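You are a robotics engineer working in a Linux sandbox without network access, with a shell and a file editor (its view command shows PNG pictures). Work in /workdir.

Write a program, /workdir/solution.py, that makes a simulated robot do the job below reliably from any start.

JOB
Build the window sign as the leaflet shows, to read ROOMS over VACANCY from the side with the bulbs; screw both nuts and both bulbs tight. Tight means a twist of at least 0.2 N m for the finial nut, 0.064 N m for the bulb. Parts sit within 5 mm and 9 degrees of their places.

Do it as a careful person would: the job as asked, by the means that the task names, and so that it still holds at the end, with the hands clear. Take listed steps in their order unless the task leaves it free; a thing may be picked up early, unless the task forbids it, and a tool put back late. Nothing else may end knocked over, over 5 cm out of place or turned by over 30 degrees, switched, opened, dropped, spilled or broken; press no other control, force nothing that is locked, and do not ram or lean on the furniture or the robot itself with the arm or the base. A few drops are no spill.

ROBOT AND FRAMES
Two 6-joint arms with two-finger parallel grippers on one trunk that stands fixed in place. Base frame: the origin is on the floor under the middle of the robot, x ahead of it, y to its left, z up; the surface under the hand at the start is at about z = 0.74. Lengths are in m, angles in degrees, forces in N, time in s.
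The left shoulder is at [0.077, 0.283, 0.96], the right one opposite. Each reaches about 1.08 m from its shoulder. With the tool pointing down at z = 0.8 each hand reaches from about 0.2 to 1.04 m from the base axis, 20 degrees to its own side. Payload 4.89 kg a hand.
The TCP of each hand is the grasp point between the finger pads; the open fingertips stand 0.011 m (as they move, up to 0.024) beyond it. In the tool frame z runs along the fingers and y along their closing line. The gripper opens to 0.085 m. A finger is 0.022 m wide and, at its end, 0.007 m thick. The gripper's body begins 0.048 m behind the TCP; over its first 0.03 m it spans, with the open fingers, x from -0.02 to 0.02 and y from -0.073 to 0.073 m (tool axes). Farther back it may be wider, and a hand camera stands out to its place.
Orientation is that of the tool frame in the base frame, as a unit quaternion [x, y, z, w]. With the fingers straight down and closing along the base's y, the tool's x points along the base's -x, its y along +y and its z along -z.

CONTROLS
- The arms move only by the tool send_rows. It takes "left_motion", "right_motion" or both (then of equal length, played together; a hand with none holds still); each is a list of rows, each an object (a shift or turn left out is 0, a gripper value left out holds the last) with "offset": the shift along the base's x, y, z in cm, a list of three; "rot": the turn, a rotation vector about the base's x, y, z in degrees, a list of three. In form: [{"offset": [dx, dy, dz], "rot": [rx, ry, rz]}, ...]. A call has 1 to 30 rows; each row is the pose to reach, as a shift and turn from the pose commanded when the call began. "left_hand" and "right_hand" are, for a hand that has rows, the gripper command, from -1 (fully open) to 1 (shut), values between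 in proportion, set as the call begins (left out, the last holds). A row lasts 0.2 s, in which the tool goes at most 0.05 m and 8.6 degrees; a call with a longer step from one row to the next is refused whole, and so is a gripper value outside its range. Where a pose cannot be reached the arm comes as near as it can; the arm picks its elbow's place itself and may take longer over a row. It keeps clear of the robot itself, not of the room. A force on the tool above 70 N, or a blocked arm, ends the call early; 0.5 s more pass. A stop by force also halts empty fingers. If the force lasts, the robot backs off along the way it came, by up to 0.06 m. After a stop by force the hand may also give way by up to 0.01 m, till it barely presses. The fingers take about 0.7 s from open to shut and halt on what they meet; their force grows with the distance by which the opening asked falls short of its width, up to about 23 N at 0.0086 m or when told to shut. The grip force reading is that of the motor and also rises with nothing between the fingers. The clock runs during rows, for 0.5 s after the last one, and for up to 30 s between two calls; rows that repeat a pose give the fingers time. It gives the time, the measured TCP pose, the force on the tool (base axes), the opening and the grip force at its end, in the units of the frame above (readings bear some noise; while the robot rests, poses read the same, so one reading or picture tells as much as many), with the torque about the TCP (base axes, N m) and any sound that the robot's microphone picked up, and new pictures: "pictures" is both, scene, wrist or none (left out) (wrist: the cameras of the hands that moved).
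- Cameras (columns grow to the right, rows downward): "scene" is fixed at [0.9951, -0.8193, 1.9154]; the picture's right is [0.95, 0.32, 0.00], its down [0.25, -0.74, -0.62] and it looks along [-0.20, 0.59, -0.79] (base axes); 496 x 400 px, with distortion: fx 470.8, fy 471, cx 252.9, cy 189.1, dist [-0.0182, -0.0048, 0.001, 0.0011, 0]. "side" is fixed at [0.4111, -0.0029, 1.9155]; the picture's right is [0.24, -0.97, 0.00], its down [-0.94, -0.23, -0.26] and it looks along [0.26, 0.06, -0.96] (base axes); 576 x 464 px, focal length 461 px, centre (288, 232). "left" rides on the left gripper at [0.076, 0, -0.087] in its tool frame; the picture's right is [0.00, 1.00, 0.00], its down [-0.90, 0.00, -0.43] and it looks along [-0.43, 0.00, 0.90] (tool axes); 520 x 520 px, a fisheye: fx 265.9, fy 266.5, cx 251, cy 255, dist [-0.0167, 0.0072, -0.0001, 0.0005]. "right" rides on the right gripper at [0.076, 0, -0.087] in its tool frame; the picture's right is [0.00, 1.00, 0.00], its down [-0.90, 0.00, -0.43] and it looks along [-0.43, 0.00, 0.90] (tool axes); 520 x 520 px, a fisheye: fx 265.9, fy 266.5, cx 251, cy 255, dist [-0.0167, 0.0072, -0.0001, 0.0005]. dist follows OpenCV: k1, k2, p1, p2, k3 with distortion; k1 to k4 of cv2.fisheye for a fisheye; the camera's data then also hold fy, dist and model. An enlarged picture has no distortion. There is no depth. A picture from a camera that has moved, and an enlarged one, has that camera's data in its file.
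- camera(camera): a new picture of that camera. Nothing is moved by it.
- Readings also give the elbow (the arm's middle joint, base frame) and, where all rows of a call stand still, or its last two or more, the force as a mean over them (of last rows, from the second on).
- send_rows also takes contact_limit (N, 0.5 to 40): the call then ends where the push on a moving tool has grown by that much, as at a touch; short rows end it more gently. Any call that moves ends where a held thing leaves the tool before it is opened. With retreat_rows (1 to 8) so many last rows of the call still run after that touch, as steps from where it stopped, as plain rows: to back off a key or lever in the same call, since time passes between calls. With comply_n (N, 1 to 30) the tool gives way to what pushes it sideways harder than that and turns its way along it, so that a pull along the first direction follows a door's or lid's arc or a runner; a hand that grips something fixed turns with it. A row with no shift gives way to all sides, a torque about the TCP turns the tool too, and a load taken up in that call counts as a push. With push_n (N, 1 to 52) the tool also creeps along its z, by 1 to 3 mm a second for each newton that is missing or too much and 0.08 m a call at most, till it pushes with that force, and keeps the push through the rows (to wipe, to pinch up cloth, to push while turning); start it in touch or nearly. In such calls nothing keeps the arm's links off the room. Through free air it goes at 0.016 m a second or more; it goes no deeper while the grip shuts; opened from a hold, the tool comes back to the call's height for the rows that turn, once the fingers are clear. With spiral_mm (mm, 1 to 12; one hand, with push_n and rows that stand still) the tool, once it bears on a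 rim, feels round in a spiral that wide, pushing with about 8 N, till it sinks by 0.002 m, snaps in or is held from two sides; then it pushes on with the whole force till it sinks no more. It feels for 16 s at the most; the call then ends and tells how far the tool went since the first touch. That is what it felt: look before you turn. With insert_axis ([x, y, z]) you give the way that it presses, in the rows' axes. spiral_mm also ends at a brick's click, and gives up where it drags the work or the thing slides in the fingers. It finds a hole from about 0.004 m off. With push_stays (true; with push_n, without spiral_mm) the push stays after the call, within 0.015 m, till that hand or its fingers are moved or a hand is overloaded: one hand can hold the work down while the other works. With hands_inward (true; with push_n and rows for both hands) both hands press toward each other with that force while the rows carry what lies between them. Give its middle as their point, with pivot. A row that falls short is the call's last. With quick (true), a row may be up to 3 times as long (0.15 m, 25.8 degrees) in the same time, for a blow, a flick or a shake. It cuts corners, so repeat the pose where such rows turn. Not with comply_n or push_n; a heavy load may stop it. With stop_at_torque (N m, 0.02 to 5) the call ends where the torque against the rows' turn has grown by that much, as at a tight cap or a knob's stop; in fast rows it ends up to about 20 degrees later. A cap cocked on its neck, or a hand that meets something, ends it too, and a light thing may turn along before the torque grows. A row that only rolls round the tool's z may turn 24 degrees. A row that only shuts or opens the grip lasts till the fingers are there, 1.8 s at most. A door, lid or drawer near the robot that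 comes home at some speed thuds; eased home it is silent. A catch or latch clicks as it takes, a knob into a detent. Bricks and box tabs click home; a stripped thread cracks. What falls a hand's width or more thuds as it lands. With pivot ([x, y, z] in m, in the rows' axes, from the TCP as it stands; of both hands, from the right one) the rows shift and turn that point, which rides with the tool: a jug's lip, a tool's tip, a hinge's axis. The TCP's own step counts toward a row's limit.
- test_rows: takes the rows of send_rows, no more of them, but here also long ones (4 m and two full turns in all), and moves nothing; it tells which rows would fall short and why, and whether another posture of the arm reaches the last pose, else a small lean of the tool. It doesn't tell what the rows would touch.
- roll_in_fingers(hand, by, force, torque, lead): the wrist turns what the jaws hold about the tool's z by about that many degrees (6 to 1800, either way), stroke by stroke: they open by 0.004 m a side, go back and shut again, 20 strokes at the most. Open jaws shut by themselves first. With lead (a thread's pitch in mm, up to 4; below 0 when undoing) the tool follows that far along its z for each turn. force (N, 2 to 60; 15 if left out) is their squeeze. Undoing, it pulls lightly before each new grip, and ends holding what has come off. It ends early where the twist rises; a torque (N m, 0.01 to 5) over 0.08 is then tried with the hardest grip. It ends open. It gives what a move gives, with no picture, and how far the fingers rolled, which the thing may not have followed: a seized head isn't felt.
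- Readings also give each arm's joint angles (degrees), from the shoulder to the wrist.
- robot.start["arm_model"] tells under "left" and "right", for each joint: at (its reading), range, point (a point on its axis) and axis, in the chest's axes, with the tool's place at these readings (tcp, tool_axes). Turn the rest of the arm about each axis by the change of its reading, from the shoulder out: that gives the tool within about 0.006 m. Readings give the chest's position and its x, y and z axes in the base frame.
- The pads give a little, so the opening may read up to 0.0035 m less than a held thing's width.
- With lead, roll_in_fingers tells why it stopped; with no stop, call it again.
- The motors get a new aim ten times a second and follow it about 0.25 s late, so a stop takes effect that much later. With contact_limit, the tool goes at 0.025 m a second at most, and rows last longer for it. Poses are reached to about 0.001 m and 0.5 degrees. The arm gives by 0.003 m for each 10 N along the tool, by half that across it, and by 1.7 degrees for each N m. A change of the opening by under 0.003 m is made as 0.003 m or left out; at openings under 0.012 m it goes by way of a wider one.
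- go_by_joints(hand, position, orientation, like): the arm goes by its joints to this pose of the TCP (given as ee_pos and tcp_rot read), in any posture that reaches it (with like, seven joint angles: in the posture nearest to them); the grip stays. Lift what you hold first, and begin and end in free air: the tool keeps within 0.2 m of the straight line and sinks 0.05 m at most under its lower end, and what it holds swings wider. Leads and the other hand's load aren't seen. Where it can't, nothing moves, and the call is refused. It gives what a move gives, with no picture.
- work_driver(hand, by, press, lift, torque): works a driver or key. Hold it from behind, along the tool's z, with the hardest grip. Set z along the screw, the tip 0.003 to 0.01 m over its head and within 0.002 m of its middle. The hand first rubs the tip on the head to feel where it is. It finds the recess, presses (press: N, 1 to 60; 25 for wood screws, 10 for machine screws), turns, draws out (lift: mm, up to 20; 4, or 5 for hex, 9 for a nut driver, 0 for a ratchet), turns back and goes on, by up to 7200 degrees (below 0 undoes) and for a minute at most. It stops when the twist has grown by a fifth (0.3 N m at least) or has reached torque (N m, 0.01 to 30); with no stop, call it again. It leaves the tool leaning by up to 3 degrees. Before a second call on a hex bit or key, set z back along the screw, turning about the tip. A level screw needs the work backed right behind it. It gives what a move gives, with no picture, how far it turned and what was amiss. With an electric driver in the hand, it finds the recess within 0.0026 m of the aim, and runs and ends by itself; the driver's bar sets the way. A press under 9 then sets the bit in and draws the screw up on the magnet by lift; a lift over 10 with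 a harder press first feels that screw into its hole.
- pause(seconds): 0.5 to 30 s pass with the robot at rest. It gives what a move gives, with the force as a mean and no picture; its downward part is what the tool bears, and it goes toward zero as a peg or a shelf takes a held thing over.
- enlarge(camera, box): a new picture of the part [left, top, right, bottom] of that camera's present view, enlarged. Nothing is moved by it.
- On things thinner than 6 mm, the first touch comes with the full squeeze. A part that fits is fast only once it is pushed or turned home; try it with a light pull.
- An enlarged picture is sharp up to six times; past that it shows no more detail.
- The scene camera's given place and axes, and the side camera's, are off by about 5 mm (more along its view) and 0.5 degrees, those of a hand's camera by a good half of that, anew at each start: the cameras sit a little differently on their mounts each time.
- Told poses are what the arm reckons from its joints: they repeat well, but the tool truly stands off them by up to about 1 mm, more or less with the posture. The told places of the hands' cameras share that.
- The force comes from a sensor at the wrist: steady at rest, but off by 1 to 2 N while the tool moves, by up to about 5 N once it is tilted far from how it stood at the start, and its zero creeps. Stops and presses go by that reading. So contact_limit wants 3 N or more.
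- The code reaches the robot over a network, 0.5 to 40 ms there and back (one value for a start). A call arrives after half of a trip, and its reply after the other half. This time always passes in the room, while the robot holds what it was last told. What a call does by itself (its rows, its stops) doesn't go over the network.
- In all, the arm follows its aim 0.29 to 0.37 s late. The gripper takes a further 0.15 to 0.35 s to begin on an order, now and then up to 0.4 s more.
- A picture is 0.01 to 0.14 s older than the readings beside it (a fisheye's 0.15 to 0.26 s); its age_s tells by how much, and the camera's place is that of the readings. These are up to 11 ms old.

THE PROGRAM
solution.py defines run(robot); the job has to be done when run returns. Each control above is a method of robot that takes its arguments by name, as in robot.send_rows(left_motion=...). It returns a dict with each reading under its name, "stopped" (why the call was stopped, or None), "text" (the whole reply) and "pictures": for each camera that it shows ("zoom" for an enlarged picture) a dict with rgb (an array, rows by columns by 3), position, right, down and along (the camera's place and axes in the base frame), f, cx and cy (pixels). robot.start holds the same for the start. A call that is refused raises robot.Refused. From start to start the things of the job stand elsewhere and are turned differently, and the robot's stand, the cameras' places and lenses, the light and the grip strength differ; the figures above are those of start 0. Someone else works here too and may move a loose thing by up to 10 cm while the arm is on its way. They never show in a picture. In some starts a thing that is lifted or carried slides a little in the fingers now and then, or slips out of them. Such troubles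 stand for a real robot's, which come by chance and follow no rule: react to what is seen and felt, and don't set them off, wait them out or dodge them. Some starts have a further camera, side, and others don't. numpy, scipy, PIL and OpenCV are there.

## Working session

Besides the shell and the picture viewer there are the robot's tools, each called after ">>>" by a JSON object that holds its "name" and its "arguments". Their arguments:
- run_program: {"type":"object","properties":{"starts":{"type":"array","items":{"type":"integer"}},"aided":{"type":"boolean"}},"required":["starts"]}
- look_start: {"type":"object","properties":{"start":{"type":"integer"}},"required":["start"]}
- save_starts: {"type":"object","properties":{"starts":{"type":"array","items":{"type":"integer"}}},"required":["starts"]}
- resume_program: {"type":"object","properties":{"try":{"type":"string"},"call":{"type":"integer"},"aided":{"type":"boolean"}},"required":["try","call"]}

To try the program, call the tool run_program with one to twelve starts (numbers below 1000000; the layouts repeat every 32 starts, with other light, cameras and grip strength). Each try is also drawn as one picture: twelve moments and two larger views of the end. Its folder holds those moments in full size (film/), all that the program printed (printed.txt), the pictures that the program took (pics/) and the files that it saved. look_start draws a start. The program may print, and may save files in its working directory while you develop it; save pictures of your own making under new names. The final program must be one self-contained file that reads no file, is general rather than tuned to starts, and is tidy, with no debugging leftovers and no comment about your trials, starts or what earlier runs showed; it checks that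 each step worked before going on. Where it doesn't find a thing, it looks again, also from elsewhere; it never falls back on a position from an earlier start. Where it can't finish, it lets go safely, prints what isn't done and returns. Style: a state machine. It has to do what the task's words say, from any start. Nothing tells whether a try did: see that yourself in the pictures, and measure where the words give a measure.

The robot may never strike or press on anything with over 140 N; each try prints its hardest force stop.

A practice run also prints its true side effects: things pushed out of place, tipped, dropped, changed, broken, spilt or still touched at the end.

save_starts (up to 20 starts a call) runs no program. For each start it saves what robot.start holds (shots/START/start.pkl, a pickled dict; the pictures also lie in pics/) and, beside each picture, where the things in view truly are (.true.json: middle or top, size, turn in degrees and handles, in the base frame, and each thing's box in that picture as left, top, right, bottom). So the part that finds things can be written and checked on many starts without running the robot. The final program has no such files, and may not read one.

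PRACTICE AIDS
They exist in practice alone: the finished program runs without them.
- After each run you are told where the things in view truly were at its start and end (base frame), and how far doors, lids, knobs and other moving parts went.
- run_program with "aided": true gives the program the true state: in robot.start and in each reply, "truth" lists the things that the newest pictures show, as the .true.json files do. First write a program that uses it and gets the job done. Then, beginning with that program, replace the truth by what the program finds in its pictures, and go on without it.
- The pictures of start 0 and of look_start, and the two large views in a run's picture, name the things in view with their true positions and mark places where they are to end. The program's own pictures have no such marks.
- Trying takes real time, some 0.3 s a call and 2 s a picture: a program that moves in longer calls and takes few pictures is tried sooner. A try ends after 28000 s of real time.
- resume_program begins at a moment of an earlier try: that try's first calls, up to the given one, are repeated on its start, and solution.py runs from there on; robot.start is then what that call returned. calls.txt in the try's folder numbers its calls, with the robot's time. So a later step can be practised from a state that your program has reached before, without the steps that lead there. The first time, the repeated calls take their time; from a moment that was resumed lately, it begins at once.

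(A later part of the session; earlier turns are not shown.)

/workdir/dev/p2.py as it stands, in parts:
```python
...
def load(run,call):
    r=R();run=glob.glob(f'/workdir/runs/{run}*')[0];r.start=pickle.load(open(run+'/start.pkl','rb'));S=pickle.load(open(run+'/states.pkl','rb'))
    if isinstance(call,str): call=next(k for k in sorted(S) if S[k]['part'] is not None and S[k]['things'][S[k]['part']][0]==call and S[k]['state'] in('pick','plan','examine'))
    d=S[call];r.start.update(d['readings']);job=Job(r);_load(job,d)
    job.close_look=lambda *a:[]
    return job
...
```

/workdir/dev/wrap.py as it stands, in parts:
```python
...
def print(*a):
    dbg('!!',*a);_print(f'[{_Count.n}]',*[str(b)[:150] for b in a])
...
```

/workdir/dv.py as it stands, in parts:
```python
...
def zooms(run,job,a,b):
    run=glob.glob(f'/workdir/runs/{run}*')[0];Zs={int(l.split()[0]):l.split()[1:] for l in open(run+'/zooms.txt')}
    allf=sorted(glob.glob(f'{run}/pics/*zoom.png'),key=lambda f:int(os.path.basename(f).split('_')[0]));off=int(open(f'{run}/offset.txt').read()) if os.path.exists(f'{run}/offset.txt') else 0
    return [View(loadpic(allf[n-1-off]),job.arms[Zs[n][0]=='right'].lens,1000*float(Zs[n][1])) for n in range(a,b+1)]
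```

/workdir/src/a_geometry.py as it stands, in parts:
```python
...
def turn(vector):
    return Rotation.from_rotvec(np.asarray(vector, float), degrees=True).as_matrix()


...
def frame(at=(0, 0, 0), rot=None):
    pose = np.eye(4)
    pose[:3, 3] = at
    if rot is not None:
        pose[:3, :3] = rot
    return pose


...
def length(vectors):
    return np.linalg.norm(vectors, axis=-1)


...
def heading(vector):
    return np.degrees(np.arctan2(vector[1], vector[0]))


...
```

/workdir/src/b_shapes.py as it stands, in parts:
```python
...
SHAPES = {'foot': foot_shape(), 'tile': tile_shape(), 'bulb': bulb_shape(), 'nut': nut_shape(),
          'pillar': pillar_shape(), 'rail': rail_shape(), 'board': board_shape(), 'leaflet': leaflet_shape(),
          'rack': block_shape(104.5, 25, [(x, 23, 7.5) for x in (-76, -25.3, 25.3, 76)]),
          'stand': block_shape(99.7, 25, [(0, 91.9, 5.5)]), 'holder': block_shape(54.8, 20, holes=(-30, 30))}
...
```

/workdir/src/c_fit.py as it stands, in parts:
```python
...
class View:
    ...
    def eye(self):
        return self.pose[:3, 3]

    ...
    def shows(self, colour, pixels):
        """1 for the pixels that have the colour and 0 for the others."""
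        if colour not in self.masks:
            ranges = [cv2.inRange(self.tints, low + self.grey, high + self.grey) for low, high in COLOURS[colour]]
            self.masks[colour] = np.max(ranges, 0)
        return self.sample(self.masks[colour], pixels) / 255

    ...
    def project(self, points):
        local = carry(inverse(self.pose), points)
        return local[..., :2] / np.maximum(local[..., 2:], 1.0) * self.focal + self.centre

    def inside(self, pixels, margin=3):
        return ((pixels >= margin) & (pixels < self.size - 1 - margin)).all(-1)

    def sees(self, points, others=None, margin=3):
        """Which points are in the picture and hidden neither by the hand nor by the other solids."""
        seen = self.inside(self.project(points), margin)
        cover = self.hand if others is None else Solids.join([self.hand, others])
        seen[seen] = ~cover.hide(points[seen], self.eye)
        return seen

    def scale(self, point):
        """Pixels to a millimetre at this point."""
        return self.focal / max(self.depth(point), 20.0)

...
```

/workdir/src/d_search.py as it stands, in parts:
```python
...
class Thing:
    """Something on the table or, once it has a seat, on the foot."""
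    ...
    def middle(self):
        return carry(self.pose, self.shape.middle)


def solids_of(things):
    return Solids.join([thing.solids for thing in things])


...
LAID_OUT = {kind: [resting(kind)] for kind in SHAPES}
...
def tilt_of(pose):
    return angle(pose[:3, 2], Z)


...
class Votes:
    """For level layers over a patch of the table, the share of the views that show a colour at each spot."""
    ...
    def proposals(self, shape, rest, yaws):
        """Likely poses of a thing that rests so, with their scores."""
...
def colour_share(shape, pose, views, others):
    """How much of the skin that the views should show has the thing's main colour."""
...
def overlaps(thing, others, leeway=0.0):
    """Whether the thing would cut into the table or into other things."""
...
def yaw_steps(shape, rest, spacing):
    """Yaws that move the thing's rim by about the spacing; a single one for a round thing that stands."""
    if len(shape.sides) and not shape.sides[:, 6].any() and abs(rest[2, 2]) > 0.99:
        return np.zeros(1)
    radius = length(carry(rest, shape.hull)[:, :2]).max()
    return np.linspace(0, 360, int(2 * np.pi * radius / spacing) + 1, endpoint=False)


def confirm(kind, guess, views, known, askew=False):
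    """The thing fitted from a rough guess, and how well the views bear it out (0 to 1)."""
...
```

```bash
cd /workdir/dev && cat > t8.py <<'E'
from p2 import *
import os
run='041_start16'
S=pickle.load(open(f'/workdir/runs/{run}/states.pkl','rb'));job=load(run,max(S))
print('table',job.table)
for t in job.things:
    if t.kind in('tile','rack','rail'): print(t.kind,t.letter,t.middle.round(),round(tilt_of(t.pose)))
for d in sorted(glob.glob('/workdir/runs/03[78]_start*')):
    S=pickle.load(open(d+'/states.pkl','rb'));j=load(os.path.basename(d),sorted(S)[1])
    print(os.path.basename(d)[4:],np.round(j.table).astype(int).tolist(),'min x',int(min(t.middle[0] for t in j.things)),'n',len(j.things))
E
python t8.py; sed -n 100,180p ../src/d_search.py
```

```text
table (array([ 424., -800.]), array([1234.,  518.]))
rail None [ 533. -122.  750.] 0
rack None [568. 201. 748.] 0
rack None [728. 201. 748.] 0
tile None [728. 229. 778.] 0
tile None [835. 162. 772.] 0
tile None [795. 236. 772.] 0
tile None [602. -69. 772.] 0
tile None [659. 195. 772.] 0
tile None [598.   2. 772.] 0
tile None [826. -32. 772.] 0
tile None [1158. -777.  777.] 25
start192 [[472, -644], [1150, 668]] min x 530 n 22
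start193 [[472, -596], [1156, 716]] min x 506 n 22
start194 [[418, -694], [1102, 620]] min x 477 n 22
start195 [[472, -746], [1150, 560]] min x 541 n 22
start196 [[472, -650], [1150, 662]] min x 523 n 22
start197 [[472, -596], [1150, 710]] min x 533 n 22
start198 [[520, -704], [1204, 614]] min x 580 n 22
start199 [[520, -698], [1204, 614]] min x 580 n 22
start200 [[472, -794], [1150, 512]] min x 517 n 22
start201 [[424, -644], [1102, 668]] min x 463 n 22
start202 [[574, -800], [1252, 512]] min x 639 n 22
start203 [[520, -644], [1198, 662]] min x 563 n 22
start204 [[520, -644], [1198, 668]] min x 584 n 22
start205 [[424, -692], [1144, 614]] min x 483 n 22
start206 [[418, -698], [1102, 614]] min x 480 n 22
start207 [[574, -644], [1258, 662]] min x 642 n 22
        on = [self.mean(colour, skin[(shape.skin_colours == colour) & (normals[:, 2] > -0.5)]) for colour in colours]
        beside = (skin + 9 * normals)[(shape.skin_colours == shape.colour) & (np.abs(normals[:, 2]) < 0.45)]
        return np.average(on, 0, weights) - (0.7 * self.mean(shape.colour, beside) if len(beside) else 0)

    def proposals(self, shape, rest, yaws):
        """Likely poses of a thing that rests so, with their scores."""
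        turned = [frame(rot=turn(yaw * Z)) @ rest for yaw in yaws]
        best, which = np.full(self.spots.shape[:2], -1.0), np.zeros(self.spots.shape[:2], int)
        for index, pose in enumerate(turned):
            score = self.score(shape, pose)
            best, which = np.maximum(score, best), np.where(score > best, index, which)
        peaks = np.argwhere((best == ndimage.maximum_filter(best, 7)) & (best > 0.08))
        return [(best[i, j], shifted(turned[which[i, j]], self.spots[i, j])) for i, j in peaks]


def colour_share(shape, pose, views, others):
    """How much of the skin that the views should show has the thing's main colour."""
    main = shape.skin_colours == shape.colour
    skin, normals = carry(pose, shape.skin[main]), shape.skin_normals[main] @ pose[:3, :3].T
    shown = []
    for view in views:
        facing = skin[dot(normals, unit(view.eye - skin)) > 0.3]
        facing = facing[::len(facing) // 150 + 1]
        shown.append(view.shows(shape.colour, view.project(facing[view.sees(facing, others)])))
    return np.concatenate(shown).sum() / (sum(map(len, shown)) + 3)


def overlaps(thing, others, leeway=0.0):
    """Whether the thing would cut into the table or into other things."""
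    for other in others:
        if length(thing.middle - other.middle) < thing.shape.radius + other.shape.radius:
            depth = NESTING.get(frozenset((thing.kind, other.kind)), 2.5 + leeway * (thing.kind != other.kind))
            if any(one.solids.distance(np.vstack([two.hull, two.solids.middle])).min() < -depth
                   for one, two in ((thing, other), (other, thing))):
                return True
    return thing.hull[:, 2].min() < TABLE - 5 - leeway


def hovers(thing, others, by):
    """Whether the thing's lower half is more than so far from the table and from all other things."""
    hull = thing.hull[thing.hull[:, 2] <= thing.middle[2]]
    under = solids_of(others).near(thing.middle, thing.shape.radius + 30)
    return min(hull[:, 2].min() - TABLE, under.distance(hull).min()) > by


def levelled(thing, others):
    """The thing's pose, set flat on the table if it nearly is so and has nothing else to lean on."""
    up, hull = thing.pose[2, :3], thing.hull
    axis = np.abs(up).argmax()
    if thing.kind == 'bulb' or abs(up[axis]) < 0.99 or hull[:, 2].min() > TABLE + 3 or others.distance(hull).min() < 3:
        return thing.pose
    pose = nudged(thing.pose, np.r_[0, 0, 0, swing(thing.pose[:3, axis] * np.sign(up[axis]), Z)], thing.middle)
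    return shifted(pose, (TABLE - carry(pose, thing.shape.hull)[:, 2].min()) * Z)


def yaw_steps(shape, rest, spacing):
    """Yaws that move the thing's rim by about the spacing; a single one for a round thing that stands."""
    if len(shape.sides) and not shape.sides[:, 6].any() and abs(rest[2, 2]) > 0.99:
        return np.zeros(1)
    radius = length(carry(rest, shape.hull)[:, :2]).max()
    return np.linspace(0, 360, int(2 * np.pi * radius / spacing) + 1, endpoint=False)


def confirm(kind, guess, views, known, askew=False):
    """The thing fitted from a rough guess, and how well the views bear it out (0 to 1)."""
    thing = Thing(kind, guess)
    shape, others = thing.shape, solids_of(known).near(thing.middle, thing.shape.radius + 250)
    probes = thing.hull[::len(thing.hull) // 40 + 1]
    merit = [view.sees(probes, others).mean() * view.scale(thing.middle) ** 0.5 for view in views]
    views = [views[index] for index in np.argsort(merit)[::-1][:5] if merit[index] > 0.15]
    if not views:
        return thing, 0.0
    yaws = yaw_steps(shape, shifted(guess, -thing.middle), 2.5)
    yaws = (yaws + 180) % 360 - 180
    turns = yaws[np.argsort(np.abs(yaws))[:9 if kind != 'bulb' else None], None] * Z
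    thing.pose = scan(shape, guess, views, others, level_shifts(12 if shape.radius > 60 else 7.5), turns)
    thing.pose, agreement = (tumble(shape, thing.pose, views[:3], others) if askew else
                             fit(shape, thing.pose, views, others, reaches=(2.5, 1.5, 1, 0.7)))
    return thing, agreement * min(colour_share(shape, thing.pose, views, others) / 0.5, 1.0)
```

```bash
cd /workdir/dev && cat > t8.py <<'E'
from p2 import *
run='041_start16'
S=pickle.load(open(f'/workdir/runs/{run}/states.pkl','rb'));job=load(run,max(S))
views=zooms(run,job,1,16);print(len(views))
P=np.array([476,-149,772.]);known=[t for t in job.things if t.kind!='tile']
ims=[]
for i,v in enumerate(views):
    px=v.project(P[None])[0]
    if v.inside(px[None])[0]:
        print(i,'eye',v.eye.round(),'sees',v.sees(P[None],solids_of(known))[0],'scale',round(v.scale(P),2),'cream',v.shows('cream',v.project(P[None]+[[0,0,20],[0,0,-22],[0,0,31]])).round(1))
        x,y=px.astype(int);im=cv2.copyMakeBorder(v.rgb,80,80,80,80,cv2.BORDER_CONSTANT)[y:y+160,x:x+160]
        m=cv2.copyMakeBorder(v.masks['cream'],80,80,80,80,cv2.BORDER_CONSTANT)[y:y+160,x:x+160]
        ims.append(cv2.resize(np.vstack([im[...,::-1],np.dstack([m]*3)]),None,fx=1.5,fy=1.5))
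cv2.imwrite('/tmp/a.png',np.hstack(ims))
shape=SHAPES['tile'];low,high=job.table
votes=Votes(views,low-shape.radius,high+shape.radius,3.0);rest=LAID_OUT['tile'][0]
pr=sorted(votes.proposals(shape,rest,yaw_steps(shape,rest,7.5)),key=lambda p:-p[0])
for k,(s,p) in enumerate(pr[:60]):
    t=Thing('tile',p)
    if k<12 or length(t.middle-P)<40: print(k,round(s,2),t.middle.round(),round(heading(p[:,0])),overlaps(t,known),round(confirm('tile',p,views,known)[1],2))
t,q=confirm('tile',frame((476,-149,740),turn(-68*Z)),views,known);print('true',q,t.middle,colour_share(shape,t.pose,views,solids_of(known)))
E
python t8.py; sed -n 48,100p ../src/d_search.py
```

```text
16
4 eye [ 751.  266. 1148.] sees True scale 0.64 cream [0. 0. 1.]
11 eye [ 544. -150. 1180.] sees True scale 1.09 cream [1. 1. 1.]
12 eye [ 752. -269. 1151.] sees True scale 0.79 cream [1. 0. 1.]
0 0.64 [836. 161. 772.] 106 False 0.95
1 0.63 [797. 236. 772.] 42 False 0.92
2 0.58 [827. -31. 772.] -106 False 0.88
3 0.53 [599.   2. 772.] 42 False 0.89
4 0.52 [602. -67. 772.] 127 False 0.91
5 0.49 [659. 194. 772.] 127 False 0.9
6 0.47 [1208.  542.  772.] 0 False 0.0
7 0.46 [1175.  542.  772.] 0 False 0.03
8 0.43 [1205. -826.  772.] 0 False 0.02
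9 0.42 [1175.  299.  772.] -21 False 0.38
10 0.41 [1181.  338.  772.] 21 False 0.39
11 0.41 [1181.  485.  772.] 0 False 0.37
28 0.36 [ 479. -148.  772.] -64 False 0.76
true 0.7642608935428038 [ 476.98 -149.84  771.99] 0.43199459093982423
LEANING = {'tile': (45 * X, 45 * Y), 'pillar': (50 * X,), 'bulb': (55 * X, 125 * X), 'nut': (),
           'rail': (6 * Y, 15 * Y), 'board': (20 * X, 62 * X, 118 * X)}
PERCHES = {'tile': (92,), 'pillar': (), 'bulb': (), 'nut': (114,), 'rail': (94, 113), 'board': (114,)}
FALLEN = {kind: [resting(kind, side, height) for side in sides for height in (0, 16, FOOT_TOP) + PERCHES[kind]]
          + [resting(kind, side, height) for side in LEANING[kind] for height in (0, FOOT_TOP)]
          for kind, sides in SIDES.items()}


def tilt_of(pose):
    return angle(pose[:3, 2], Z)


def rests_of(kind):
    """Every way in which a part can be put down on the table, the most upright first."""
    sides = {tuple(sign * side + 0) for side in SIDES[kind] for sign in (1, -1)}
    return [resting(kind, side) for side in sorted(sides, key=lambda side: (length(side), side))]


class Votes:
    """For level layers over a patch of the table, the share of the views that show a colour at each spot."""

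    def __init__(self, views, low, high, pitch):
        self.views, self.pitch, self.layers = views, pitch, {}
        xs, ys = (np.arange(a, b, pitch) for a, b in zip(low, high))
        self.spots = grid(xs, ys, [0]).reshape(len(xs), len(ys), 3)

    def layer(self, colour, height):
        if (colour, height) not in self.layers:
            shown, seen = np.zeros((2,) + self.spots.shape[:2], np.float32)
            for view in self.views:
                pixels = view.project(self.spots + height * Z)
                inside = view.inside(pixels)
                seen += inside
                shown[inside] += view.shows(colour, pixels[inside])
            self.layers[colour, height] = shown / (seen + 0.5)
        return self.layers[colour, height]

    def mean(self, colour, points):
        """The mean vote at the points, for each shift of them over the patch."""
        cells, spacing = np.round(points[:, :2] / self.pitch).astype(int), 2.5 * self.pitch
        heights, size, total = np.round(points[:, 2] / spacing) * spacing, np.abs(cells).max(), 0
        for height in np.unique(heights):
            kernel = np.zeros((2 * size + 1, 2 * size + 1), np.float32)
            np.add.at(kernel, tuple(cells[heights == height].T + size), 1 / len(points))
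            total = total + cv2.filter2D(self.layer(colour, height), -1, kernel, borderType=cv2.BORDER_CONSTANT)
        return total

    def score(self, shape, pose):
        """High where the thing's colours are seen on it and its main colour is not seen beside it."""
        skin, normals = carry(pose, shape.skin), shape.skin_normals @ pose[:3, :3].T
        colours = [colour for colour in np.unique(shape.skin_colours) if colour in COLOURS]
        weights = [0.4 if colour in ('brass', 'steel') and colour != shape.colour else 1.0 for colour in colours]
        on = [self.mean(colour, skin[(shape.skin_colours == colour) & (normals[:, 2] > -0.5)]) for colour in colours]
```

View /tmp/a.png

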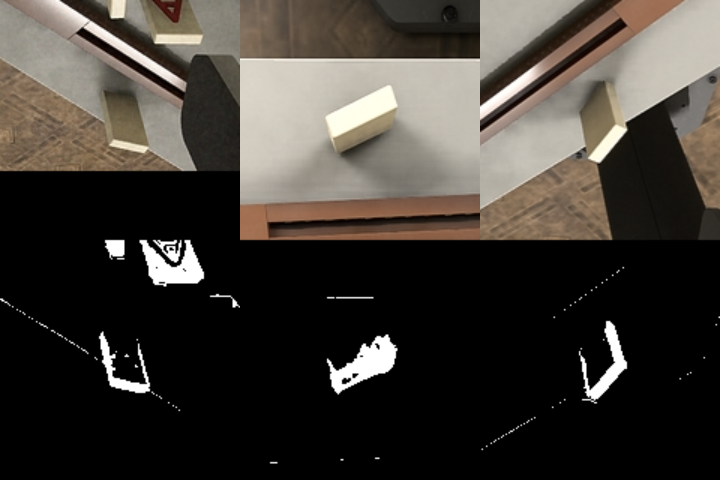

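```bash
cd /workdir/dev && cat > t9.py <<'E'
from p2 import *
import os,collections
M=collections.defaultdict(list)
for d in sorted(glob.glob('/workdir/runs/03[78]_start*')):
    S=pickle.load(open(d+'/states.pkl','rb'));j=load(os.path.basename(d),sorted(S)[1])
    for t in j.things: M[t.kind].append(length(t.middle[:2]))
print({k:int(max(v)) for k,v in M.items()})
E
python t9.py; sed -n 1,47p ../src/d_search.py; grep -n "def free_poses" -B12 -A22 ../src/g_plan.py
```

```text
{'foot': 907, 'leaflet': 1176, 'board': 1063, 'stand': 1064, 'rail': 667, 'rack': 947, 'holder': 916, 'tile': 1051, 'pillar': 1029, 'nut': 1087, 'bulb': 1022}
# ---------------------------------------------------------------- finding things

ROUND, FLAT, LONG = ('bulb', 'nut', 'pillar'), ('tile', 'board'), ('rail', 'board')
HOLDERS = ('rack', 'stand', 'holder')

# How deep one kind may reach into the solids of another; the wooden holders are easily taken for each other.
NESTING = {frozenset(pair): np.inf for pair in itertools.product(('tile', 'board', 'bulb'), HOLDERS)}
NESTING[frozenset(('tile', 'foot'))] = 8.0


class Thing:
    """Something on the table or, once it has a seat, on the foot."""

    def __init__(self, kind, pose):
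        self.kind, self.shape, self.pose = kind, SHAPES[kind], pose
        self.letter, self.seat, self.home, self.setbacks, self.moves = None, None, None, 0, 0

    @property
    def solids(self):
        return self.shape.solids.moved(self.pose)

    @property
    def hull(self):
        return carry(self.pose, self.shape.hull)

    @property
    def middle(self):
        return carry(self.pose, self.shape.middle)


def solids_of(things):
    return Solids.join([thing.solids for thing in things])


def resting(kind, rotation=(0, 0, 0), height=0.0):
    """The pose of a thing that is turned so and has its middle over the origin and its lowest point at a height."""
    shape, pose = SHAPES[kind], frame(rot=turn(rotation))
    middle = carry(pose, shape.middle)
    return shifted(pose, (-middle[0], -middle[1], TABLE + height - carry(pose, shape.hull)[:, 2].min()))


# How each kind is looked for: as it is laid out, and then also as it may have fallen.
LAID_OUT = {kind: [resting(kind)] for kind in SHAPES}
LAID_OUT.update(tile=[resting('tile'), resting('tile', height=6)], board=[resting('board', height=8)],
                bulb=[resting('bulb', 92 * X)])
SIDES = {'tile': (0 * X, 90 * X, 90 * Y), 'pillar': (0 * X, 90 * X), 'bulb': (92 * X,), 'nut': (0 * X, 90 * X, 128 * X),
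         'rail': (0 * X, 90 * X, 180 * X), 'board': (0 * X, 90 * X)}
142-            pose = frame((x, 0, TABLE + 290) - rotation @ SHAPES[kind].middle, rotation)
143-            if all(space.room(arm, pose @ each.tool @ frame(-back * Z), open_hand(each.width), space.floor) > 10
144-                   for arm, each in ((giver, grip), (giver.other, other)) for back in (0, STAND_OFF)):
145-                return pose, other
146-    return None
147-
148-
149-def on_table(kind, pose, table):
150-    hull = carry(pose, SHAPES[kind].hull)[:, :2]
151-    return (hull > table[0] + 35).all() and (hull < table[1]).all()
152-
153-
154:def free_poses(rest, kind, space, table, near):
155-    """Poses of a thing that rests so on clear parts of the table, the clearest and nearest first."""
156-    shape = SHAPES[kind]
157-    spots = grid(np.arange(table[0][0] + 100, 860, 15), np.arange(-480, 481, 15), [TABLE + 8])
158-    merit = np.minimum(space.solids.distance(spots), 90) - 0.04 * length(spots - near) - 0.03 * np.abs(spots[:, 1])
159-    for _ in range(8):
160-        spot = spots[merit.argmax()]
161-        merit[length(spots - spot) < 70] = -np.inf
162-        for yaw in yaw_steps(shape, rest, 1e-3 + length(carry(rest, shape.hull)[:, :2]).max() * np.pi / 5.9):
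163-            pose = frame(spot * (1, 1, 0), turn(yaw * Z)) @ rest
164-            if on_table(kind, pose, table) and space.gap(shape.solids, pose) > 20:
165-                yield pose
166-
167-
168-def turning_room(arm, point, width, space):
169-    """The widest range of yaws, highest first, through which the upright hand can turn with its TCP at a point."""
170-    runs = [[]]
171-    for yaw in range(360, -360, -10):
172-        tool = frame(point, tool_rotation(yaw))
173-        posture = arm.solve(shifted(tool, HOVER * Z))
174-        free = posture and abs(posture[1]) < 160 and space.room(arm, tool, open_hand(width)) > 3
175-        if not free or len(runs[-1]) == 15:
176-            runs.append([])
```

```bash
cd /workdir && wc -l src/* && sed -n 120,290p src/d_search.py
```

```text
   149 src/a_geometry.py
   250 src/b_shapes.py
   263 src/c_fit.py
   313 src/d_search.py
   154 src/e_motion.py
    98 src/f_space.py
   181 src/g_plan.py
  1062 src/h_job.py
  2470 total
    for view in views:
        facing = skin[dot(normals, unit(view.eye - skin)) > 0.3]
        facing = facing[::len(facing) // 150 + 1]
        shown.append(view.shows(shape.colour, view.project(facing[view.sees(facing, others)])))
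    return np.concatenate(shown).sum() / (sum(map(len, shown)) + 3)


def overlaps(thing, others, leeway=0.0):
    """Whether the thing would cut into the table or into other things."""
    for other in others:
        if length(thing.middle - other.middle) < thing.shape.radius + other.shape.radius:
            depth = NESTING.get(frozenset((thing.kind, other.kind)), 2.5 + leeway * (thing.kind != other.kind))
            if any(one.solids.distance(np.vstack([two.hull, two.solids.middle])).min() < -depth
                   for one, two in ((thing, other), (other, thing))):
                return True
    return thing.hull[:, 2].min() < TABLE - 5 - leeway


def hovers(thing, others, by):
    """Whether the thing's lower half is more than so far from the table and from all other things."""
    hull = thing.hull[thing.hull[:, 2] <= thing.middle[2]]
    under = solids_of(others).near(thing.middle, thing.shape.radius + 30)
    return min(hull[:, 2].min() - TABLE, under.distance(hull).min()) > by


def levelled(thing, others):
    """The thing's pose, set flat on the table if it nearly is so and has nothing else to lean on."""
    up, hull = thing.pose[2, :3], thing.hull
    axis = np.abs(up).argmax()
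    if thing.kind == 'bulb' or abs(up[axis]) < 0.99 or hull[:, 2].min() > TABLE + 3 or others.distance(hull).min() < 3:
        return thing.pose
    pose = nudged(thing.pose, np.r_[0, 0, 0, swing(thing.pose[:3, axis] * np.sign(up[axis]), Z)], thing.middle)
    return shifted(pose, (TABLE - carry(pose, thing.shape.hull)[:, 2].min()) * Z)


def yaw_steps(shape, rest, spacing):
    """Yaws that move the thing's rim by about the spacing; a single one for a round thing that stands."""
    if len(shape.sides) and not shape.sides[:, 6].any() and abs(rest[2, 2]) > 0.99:
        return np.zeros(1)
    radius = length(carry(rest, shape.hull)[:, :2]).max()
    return np.linspace(0, 360, int(2 * np.pi * radius / spacing) + 1, endpoint=False)


def confirm(kind, guess, views, known, askew=False):
    """The thing fitted from a rough guess, and how well the views bear it out (0 to 1)."""
    thing = Thing(kind, guess)
    shape, others = thing.shape, solids_of(known).near(thing.middle, thing.shape.radius + 250)
    probes = thing.hull[::len(thing.hull) // 40 + 1]
    merit = [view.sees(probes, others).mean() * view.scale(thing.middle) ** 0.5 for view in views]
    views = [views[index] for index in np.argsort(merit)[::-1][:5] if merit[index] > 0.15]
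    if not views:
        return thing, 0.0
    yaws = yaw_steps(shape, shifted(guess, -thing.middle), 2.5)
    yaws = (yaws + 180) % 360 - 180
    turns = yaws[np.argsort(np.abs(yaws))[:9 if kind != 'bulb' else None], None] * Z
    thing.pose = scan(shape, guess, views, others, level_shifts(12 if shape.radius > 60 else 7.5), turns)
    thing.pose, agreement = (tumble(shape, thing.pose, views[:3], others) if askew else
                             fit(shape, thing.pose, views, others, reaches=(2.5, 1.5, 1, 0.7)))
    return thing, agreement * min(colour_share(shape, thing.pose, views, others) / 0.5, 1.0)


def table_top(views):
    """The near and the far corner of the part of the table on which things can stand."""
    votes = Votes(views, (300, -900), (1400, 900), 6.0)
    patches, _ = ndimage.label(votes.layer('paper', TABLE) > 0.6)
    spots = votes.spots[patches == np.bincount(patches[patches > 0], minlength=1).argmax(), :2]
    return np.percentile(spots, 0.3, 0) + (-20, 40), np.percentile(spots, 99.7, 0) - (50, 40)


def find(kind, count, views, known, rests, low, high, least=0.5, hints=()):
    """The things of a kind that the views bear out best between two corners, up to a count, beside the known ones."""
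    shape, fallen = SHAPES[kind], rests is FALLEN.get(kind)
    votes = Votes(views, low - shape.radius, high + shape.radius, 6.0 if shape.radius > 60 else 3.0)
    proposals = [(score, Thing(kind, pose)) for rest in rests
                 for score, pose in votes.proposals(shape, rest, yaw_steps(shape, rest, 2.5 * votes.pitch))]
    guesses = (thing.pose for _, thing in sorted(proposals, key=lambda proposal: -proposal[0])
               if ((low < thing.middle[:2]) & (thing.middle[:2] < high)).all()
               and not overlaps(thing, known, 4.0 * fallen) and not hovers(thing, known, 10))
    checked = [confirm(kind, guess, views, known) for guess in itertools.islice(guesses, 2 * count + 3 + len(rests))]
    checked.sort(key=lambda one: -one[1])
    if fallen and all(quality < 0.85 for _, quality in checked):
        likely = [thing.pose for thing, quality in checked[:4] if quality > 0.1]
        checked += [confirm(kind, pose, views, known, askew=True) for pose in (*hints, *likely)]
        thing, quality = max(checked, key=lambda one: one[1], default=(None, 0))
        if kind in LONG and 0.3 < quality < 0.9:
            turned = (spun(thing.pose, shape, vector) for vector in (0 * X, 90 * X, 180 * X))
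            checked += [confirm(kind, pose, views, known, askew=True) for pose in turned]
    found = []
    for thing, quality in sorted(checked, key=lambda one: -one[1]):
        if quality <= least or len(found) == count:
            break
        if not overlaps(thing, known + found, 4.0 * (fallen and quality > 0.7)) and not hovers(thing, known, 10):
            dbg('  found', kind, thing.middle, turn_of(thing.pose), quality, tru(thing))
            found.append(thing)
    if not found: dbg('  short of', kind, [(t.middle.round(), round(q, 2)) for t, q in sorted(checked, key=lambda one: -one[1])[:3]])
    return found


def right_way_round(thing, views, others):
    """Of the thing's pose and its half turns, the one for which most edges speak and fewest against."""
    def evidence(pose):
        good, total = sum(Trace(thing.shape, pose, view, others, 0.5, most=10000).agreement() for view in views)
        return good - 0.6 * total

    guesses = [spun(thing.pose, thing.shape, 180 * axis) for axis in (X, Y, Z)]
    turned = [fit(thing.shape, guess, views, others, np.ones(6), (1.2, 0.6))[0] for guess in guesses]
    best = max(turned, key=evidence)
    dbg('  round', evidence(thing.pose), [evidence(pose) for pose in turned])
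    return best if evidence(best) > evidence(thing.pose) + 0.1 * abs(evidence(best)) + 3 else thing.pose


def is_gone(thing, views, others):
    """Whether the views show the thing's place, and not the thing in it."""
    probes = thing.hull[::len(thing.hull) // 40 + 1]
    views = [view for view in views if view.sees(probes, others).mean() > 0.6]
    return bool(views) and fit(thing.shape, thing.pose, views, others, (3, 3, 0.5, 1, 1, 3), (3, 2, 1))[1] < 0.35


# ---------------------------------------------------------------- reading

def arc(start, end):
    turns = np.radians(np.linspace(start, end, 24))
    return np.c_[12 * np.cos(turns), 15.4 * np.sin(turns)]


def lettering(*strokes):
    """A tile's face with these strokes on it, at four pixels to the millimetre."""
    face = np.zeros((4 * 64, 4 * 64), np.float32)
    cv2.polylines(face, [np.int32(4 * (np.array(stroke) + 32)) for stroke in strokes], False, 1, 23)
    return face


LETTERS = {'V': lettering([(-11.5, 15), (0, -15.5), (11.5, 15)]),
           'A': lettering([(-11.5, -15.5), (0, 15), (11.5, -15.5)], [(-8, -6.5), (8, -6.5)]),
           'C': lettering(arc(38, 322)),
           'N': lettering([(-11, -15.5), (-11, 15), (11, -15.5), (11, 15)]),
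           'Y': lettering([(-11.5, 15), (0, -1), (11.5, 15)], [(0, -1), (0, -15.5)]),
           'O': lettering(arc(0, 360))}
Reading = collections.namedtuple('Reading', 'rank error letter vector drawn')


def spun(pose, shape, vector):
    """The pose after a turn of the thing about its own middle and axes."""
    return pose @ frame(shape.middle) @ frame(rot=turn(vector)) @ frame(-shape.middle)


def face_evidence(pose, spots, colour, views, others):
    """For spots on the two faces of a flat thing: each sighting's spot, line of sight, worth and colour."""
    sightings = [np.zeros((0, 8))]
    for view, side in itertools.product(views, (-1, 1)):
        face, eye = spots * (1, side, 1), carry(inverse(pose), view.eye)
        facing = side * unit(eye - face.mean(0))[1]
        if facing > 0.12:
            face = face[view.sees(carry(pose, face), others)]
            worth = min(facing * view.scale(pose[:3, 3]), 1.0) * facing / len(spots)
            shown = view.shows(colour, view.project(carry(pose, face)))
            sightings.append(np.c_[face, face - eye, np.full(len(face), worth), shown])
    sightings = np.vstack(sightings)
    return sightings[:, :3], sightings[:, 3:6], sightings[:, 6], sightings[:, 7]


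def read_tile(tile, views, others, letters, least=0.35):
    """Turn the tile's pose so that its letter is in front and upright; gives the letter, or None if in doubt."""
    spots = grid(np.arange(-18, 19), [7.7], np.arange(11, 54))
    spots, sights, worth, red = face_evidence(tile.pose, spots, 'red', views, others)
    raised = spots + np.array([0, 0.8, 1.6])[:, None, None] * sights / np.abs(sights[:, 1:2])
    readings = []
    for doubt, vector in enumerate((0 * Z, 180 * Z, 180 * Y, 180 * X)):
        local = (raised - tile.shape.middle) @ turn(vector)
        for letter in sorted(letters):
            drawn = View.sample(LETTERS[letter], 4 * (local[..., ::2] + 32)).max(0) * (local[0, :, 1] < 0)
```

```bash
cd /workdir && cat dev/t8.py && cat build.py && cat ed.py
```

```text
from p2 import *
run='041_start16'
S=pickle.load(open(f'/workdir/runs/{run}/states.pkl','rb'));job=load(run,max(S))
views=zooms(run,job,1,16);print(len(views))
P=np.array([476,-149,772.]);known=[t for t in job.things if t.kind!='tile']
ims=[]
for i,v in enumerate(views):
    px=v.project(P[None])[0]
    if v.inside(px[None])[0]:
        print(i,'eye',v.eye.round(),'sees',v.sees(P[None],solids_of(known))[0],'scale',round(v.scale(P),2),'cream',v.shows('cream',v.project(P[None]+[[0,0,20],[0,0,-22],[0,0,31]])).round(1))
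        x,y=px.astype(int);im=cv2.copyMakeBorder(v.rgb,80,80,80,80,cv2.BORDER_CONSTANT)[y:y+160,x:x+160]
        m=cv2.copyMakeBorder(v.masks['cream'],80,80,80,80,cv2.BORDER_CONSTANT)[y:y+160,x:x+160]
        ims.append(cv2.resize(np.vstack([im[...,::-1],np.dstack([m]*3)]),None,fx=1.5,fy=1.5))
cv2.imwrite('/tmp/a.png',np.hstack(ims))
shape=SHAPES['tile'];low,high=job.table
votes=Votes(views,low-shape.radius,high+shape.radius,3.0);rest=LAID_OUT['tile'][0]
pr=sorted(votes.proposals(shape,rest,yaw_steps(shape,rest,7.5)),key=lambda p:-p[0])
for k,(s,p) in enumerate(pr[:60]):
    t=Thing('tile',p)
    if k<12 or length(t.middle-P)<40: print(k,round(s,2),t.middle.round(),round(heading(p[:,0])),overlaps(t,known),round(confirm('tile',p,views,known)[1],2))
t,q=confirm('tile',frame((476,-149,740),turn(-68*Z)),views,known);print('true',q,t.middle,colour_share(shape,t.pose,views,solids_of(known)))
"""build.py final | dev [folder call] [-h 'halt expr'] [-x experiment.py]"""
import sys,glob,re
src=''.join(open(f).read() for f in sorted(glob.glob('/workdir/src/*.py')))
a=sys.argv[1:]
def opt(k):
    if k in a: i=a.index(k);v=a[i+1];del a[i:i+2];return v
h,x=opt('-h'),opt('-x')
if a[0]=='final':
    src=''.join(l for l in src.splitlines(True) if 'dbg(' not in l and 'dbg_state(' not in l and '# dev' not in l)
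else:
    src+=open('/workdir/dev/wrap.py').read()+f"\nRESUME={(a[1],int(a[2])) if len(a)>1 else None}\nHALT={'lambda job,state:'+h if h else None}\nEXPERIMENT=None\n"+(open(x).read() if x else '')
compile(src,'solution.py','exec');open('/workdir/solution.py','w').write(src)
import re
def sub(f,a,b,n=1):
    f='/workdir/'+f;s=open(f).read();assert s.count(a)>=1,(f,a);assert n==0 or s.count(a)==n,(s.count(a),a);open(f,'w').write(s.replace(a,b))
def block(f,start,end,new):
    "replace from the text start up to (not including) the text end"
    f='/workdir/'+f;s=open(f).read();assert s.count(start)==1,(s.count(start),start);i=s.index(start);j=s.index(end,i+len(start)) if end else len(s);open(f,'w').write(s[:i]+new+s[j:])
A,B,C,D,M,S,P,J=['src/'+n+'.py' for n in('a_geometry','b_shapes','c_fit','d_search','e_motion','f_space','g_plan','h_job')]
W='dev/wrap.py'
```

```bash
cd /workdir && sed -n 1,120p src/d_search.py && grep -n "find(" src/*.py
```

```text
# ---------------------------------------------------------------- finding things

ROUND, FLAT, LONG = ('bulb', 'nut', 'pillar'), ('tile', 'board'), ('rail', 'board')
HOLDERS = ('rack', 'stand', 'holder')

# How deep one kind may reach into the solids of another; the wooden holders are easily taken for each other.
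NESTING = {frozenset(pair): np.inf for pair in itertools.product(('tile', 'board', 'bulb'), HOLDERS)}
NESTING[frozenset(('tile', 'foot'))] = 8.0


class Thing:
    """Something on the table or, once it has a seat, on the foot."""

    def __init__(self, kind, pose):
        self.kind, self.shape, self.pose = kind, SHAPES[kind], pose
        self.letter, self.seat, self.home, self.setbacks, self.moves = None, None, None, 0, 0

    @property
    def solids(self):
        return self.shape.solids.moved(self.pose)

    @property
    def hull(self):
        return carry(self.pose, self.shape.hull)

    @property
    def middle(self):
        return carry(self.pose, self.shape.middle)


def solids_of(things):
    return Solids.join([thing.solids for thing in things])


def resting(kind, rotation=(0, 0, 0), height=0.0):
    """The pose of a thing that is turned so and has its middle over the origin and its lowest point at a height."""
    shape, pose = SHAPES[kind], frame(rot=turn(rotation))
    middle = carry(pose, shape.middle)
    return shifted(pose, (-middle[0], -middle[1], TABLE + height - carry(pose, shape.hull)[:, 2].min()))


# How each kind is looked for: as it is laid out, and then also as it may have fallen.
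LAID_OUT = {kind: [resting(kind)] for kind in SHAPES}
LAID_OUT.update(tile=[resting('tile'), resting('tile', height=6)], board=[resting('board', height=8)],
                bulb=[resting('bulb', 92 * X)])
SIDES = {'tile': (0 * X, 90 * X, 90 * Y), 'pillar': (0 * X, 90 * X), 'bulb': (92 * X,), 'nut': (0 * X, 90 * X, 128 * X),
         'rail': (0 * X, 90 * X, 180 * X), 'board': (0 * X, 90 * X)}
LEANING = {'tile': (45 * X, 45 * Y), 'pillar': (50 * X,), 'bulb': (55 * X, 125 * X), 'nut': (),
           'rail': (6 * Y, 15 * Y), 'board': (20 * X, 62 * X, 118 * X)}
PERCHES = {'tile': (92,), 'pillar': (), 'bulb': (), 'nut': (114,), 'rail': (94, 113), 'board': (114,)}
FALLEN = {kind: [resting(kind, side, height) for side in sides for height in (0, 16, FOOT_TOP) + PERCHES[kind]]
          + [resting(kind, side, height) for side in LEANING[kind] for height in (0, FOOT_TOP)]
          for kind, sides in SIDES.items()}


def tilt_of(pose):
    return angle(pose[:3, 2], Z)


def rests_of(kind):
    """Every way in which a part can be put down on the table, the most upright first."""
    sides = {tuple(sign * side + 0) for side in SIDES[kind] for sign in (1, -1)}
    return [resting(kind, side) for side in sorted(sides, key=lambda side: (length(side), side))]


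class Votes:
    """For level layers over a patch of the table, the share of the views that show a colour at each spot."""

    def __init__(self, views, low, high, pitch):
        self.views, self.pitch, self.layers = views, pitch, {}
        xs, ys = (np.arange(a, b, pitch) for a, b in zip(low, high))
        self.spots = grid(xs, ys, [0]).reshape(len(xs), len(ys), 3)

    def layer(self, colour, height):
        if (colour, height) not in self.layers:
            shown, seen = np.zeros((2,) + self.spots.shape[:2], np.float32)
            for view in self.views:
                pixels = view.project(self.spots + height * Z)
                inside = view.inside(pixels)
                seen += inside
                shown[inside] += view.shows(colour, pixels[inside])
            self.layers[colour, height] = shown / (seen + 0.5)
        return self.layers[colour, height]

    def mean(self, colour, points):
        """The mean vote at the points, for each shift of them over the patch."""
        cells, spacing = np.round(points[:, :2] / self.pitch).astype(int), 2.5 * self.pitch
        heights, size, total = np.round(points[:, 2] / spacing) * spacing, np.abs(cells).max(), 0
        for height in np.unique(heights):
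            kernel = np.zeros((2 * size + 1, 2 * size + 1), np.float32)
            np.add.at(kernel, tuple(cells[heights == height].T + size), 1 / len(points))
            total = total + cv2.filter2D(self.layer(colour, height), -1, kernel, borderType=cv2.BORDER_CONSTANT)
        return total

    def score(self, shape, pose):
        """High where the thing's colours are seen on it and its main colour is not seen beside it."""
        skin, normals = carry(pose, shape.skin), shape.skin_normals @ pose[:3, :3].T
        colours = [colour for colour in np.unique(shape.skin_colours) if colour in COLOURS]
        weights = [0.4 if colour in ('brass', 'steel') and colour != shape.colour else 1.0 for colour in colours]
        on = [self.mean(colour, skin[(shape.skin_colours == colour) & (normals[:, 2] > -0.5)]) for colour in colours]
        beside = (skin + 9 * normals)[(shape.skin_colours == shape.colour) & (np.abs(normals[:, 2]) < 0.45)]
        return np.average(on, 0, weights) - (0.7 * self.mean(shape.colour, beside) if len(beside) else 0)

    def proposals(self, shape, rest, yaws):
        """Likely poses of a thing that rests so, with their scores."""
        turned = [frame(rot=turn(yaw * Z)) @ rest for yaw in yaws]
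        best, which = np.full(self.spots.shape[:2], -1.0), np.zeros(self.spots.shape[:2], int)
        for index, pose in enumerate(turned):
            score = self.score(shape, pose)
            best, which = np.maximum(score, best), np.where(score > best, index, which)
        peaks = np.argwhere((best == ndimage.maximum_filter(best, 7)) & (best > 0.08))
        return [(best[i, j], shifted(turned[which[i, j]], self.spots[i, j])) for i, j in peaks]


def colour_share(shape, pose, views, others):
    """How much of the skin that the views should show has the thing's main colour."""
    main = shape.skin_colours == shape.colour
    skin, normals = carry(pose, shape.skin[main]), shape.skin_normals[main] @ pose[:3, :3].T
    shown = []
    for view in views:
src/d_search.py:189:def find(kind, count, views, known, rests, low, high, least=0.5, hints=()):
src/h_job.py:186:            self.things += find(kind, self.missing(kind), views, self.but(), LAID_OUT[kind], *corners, least)
src/h_job.py:188:            for guess in find(kind, self.missing(kind) + 2, views, self.but(), FALLEN[kind], low, high, 0.25):
src/h_job.py:197:        return find(kind, 1, views, known, FALLEN[kind], middle - 45, middle + 45, hints=[guess.pose]), views
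src/h_job.py:213:            for foot in find('foot', 1, views, known, LAID_OUT['foot'], middle - 130, middle + 130, 0.35):
```

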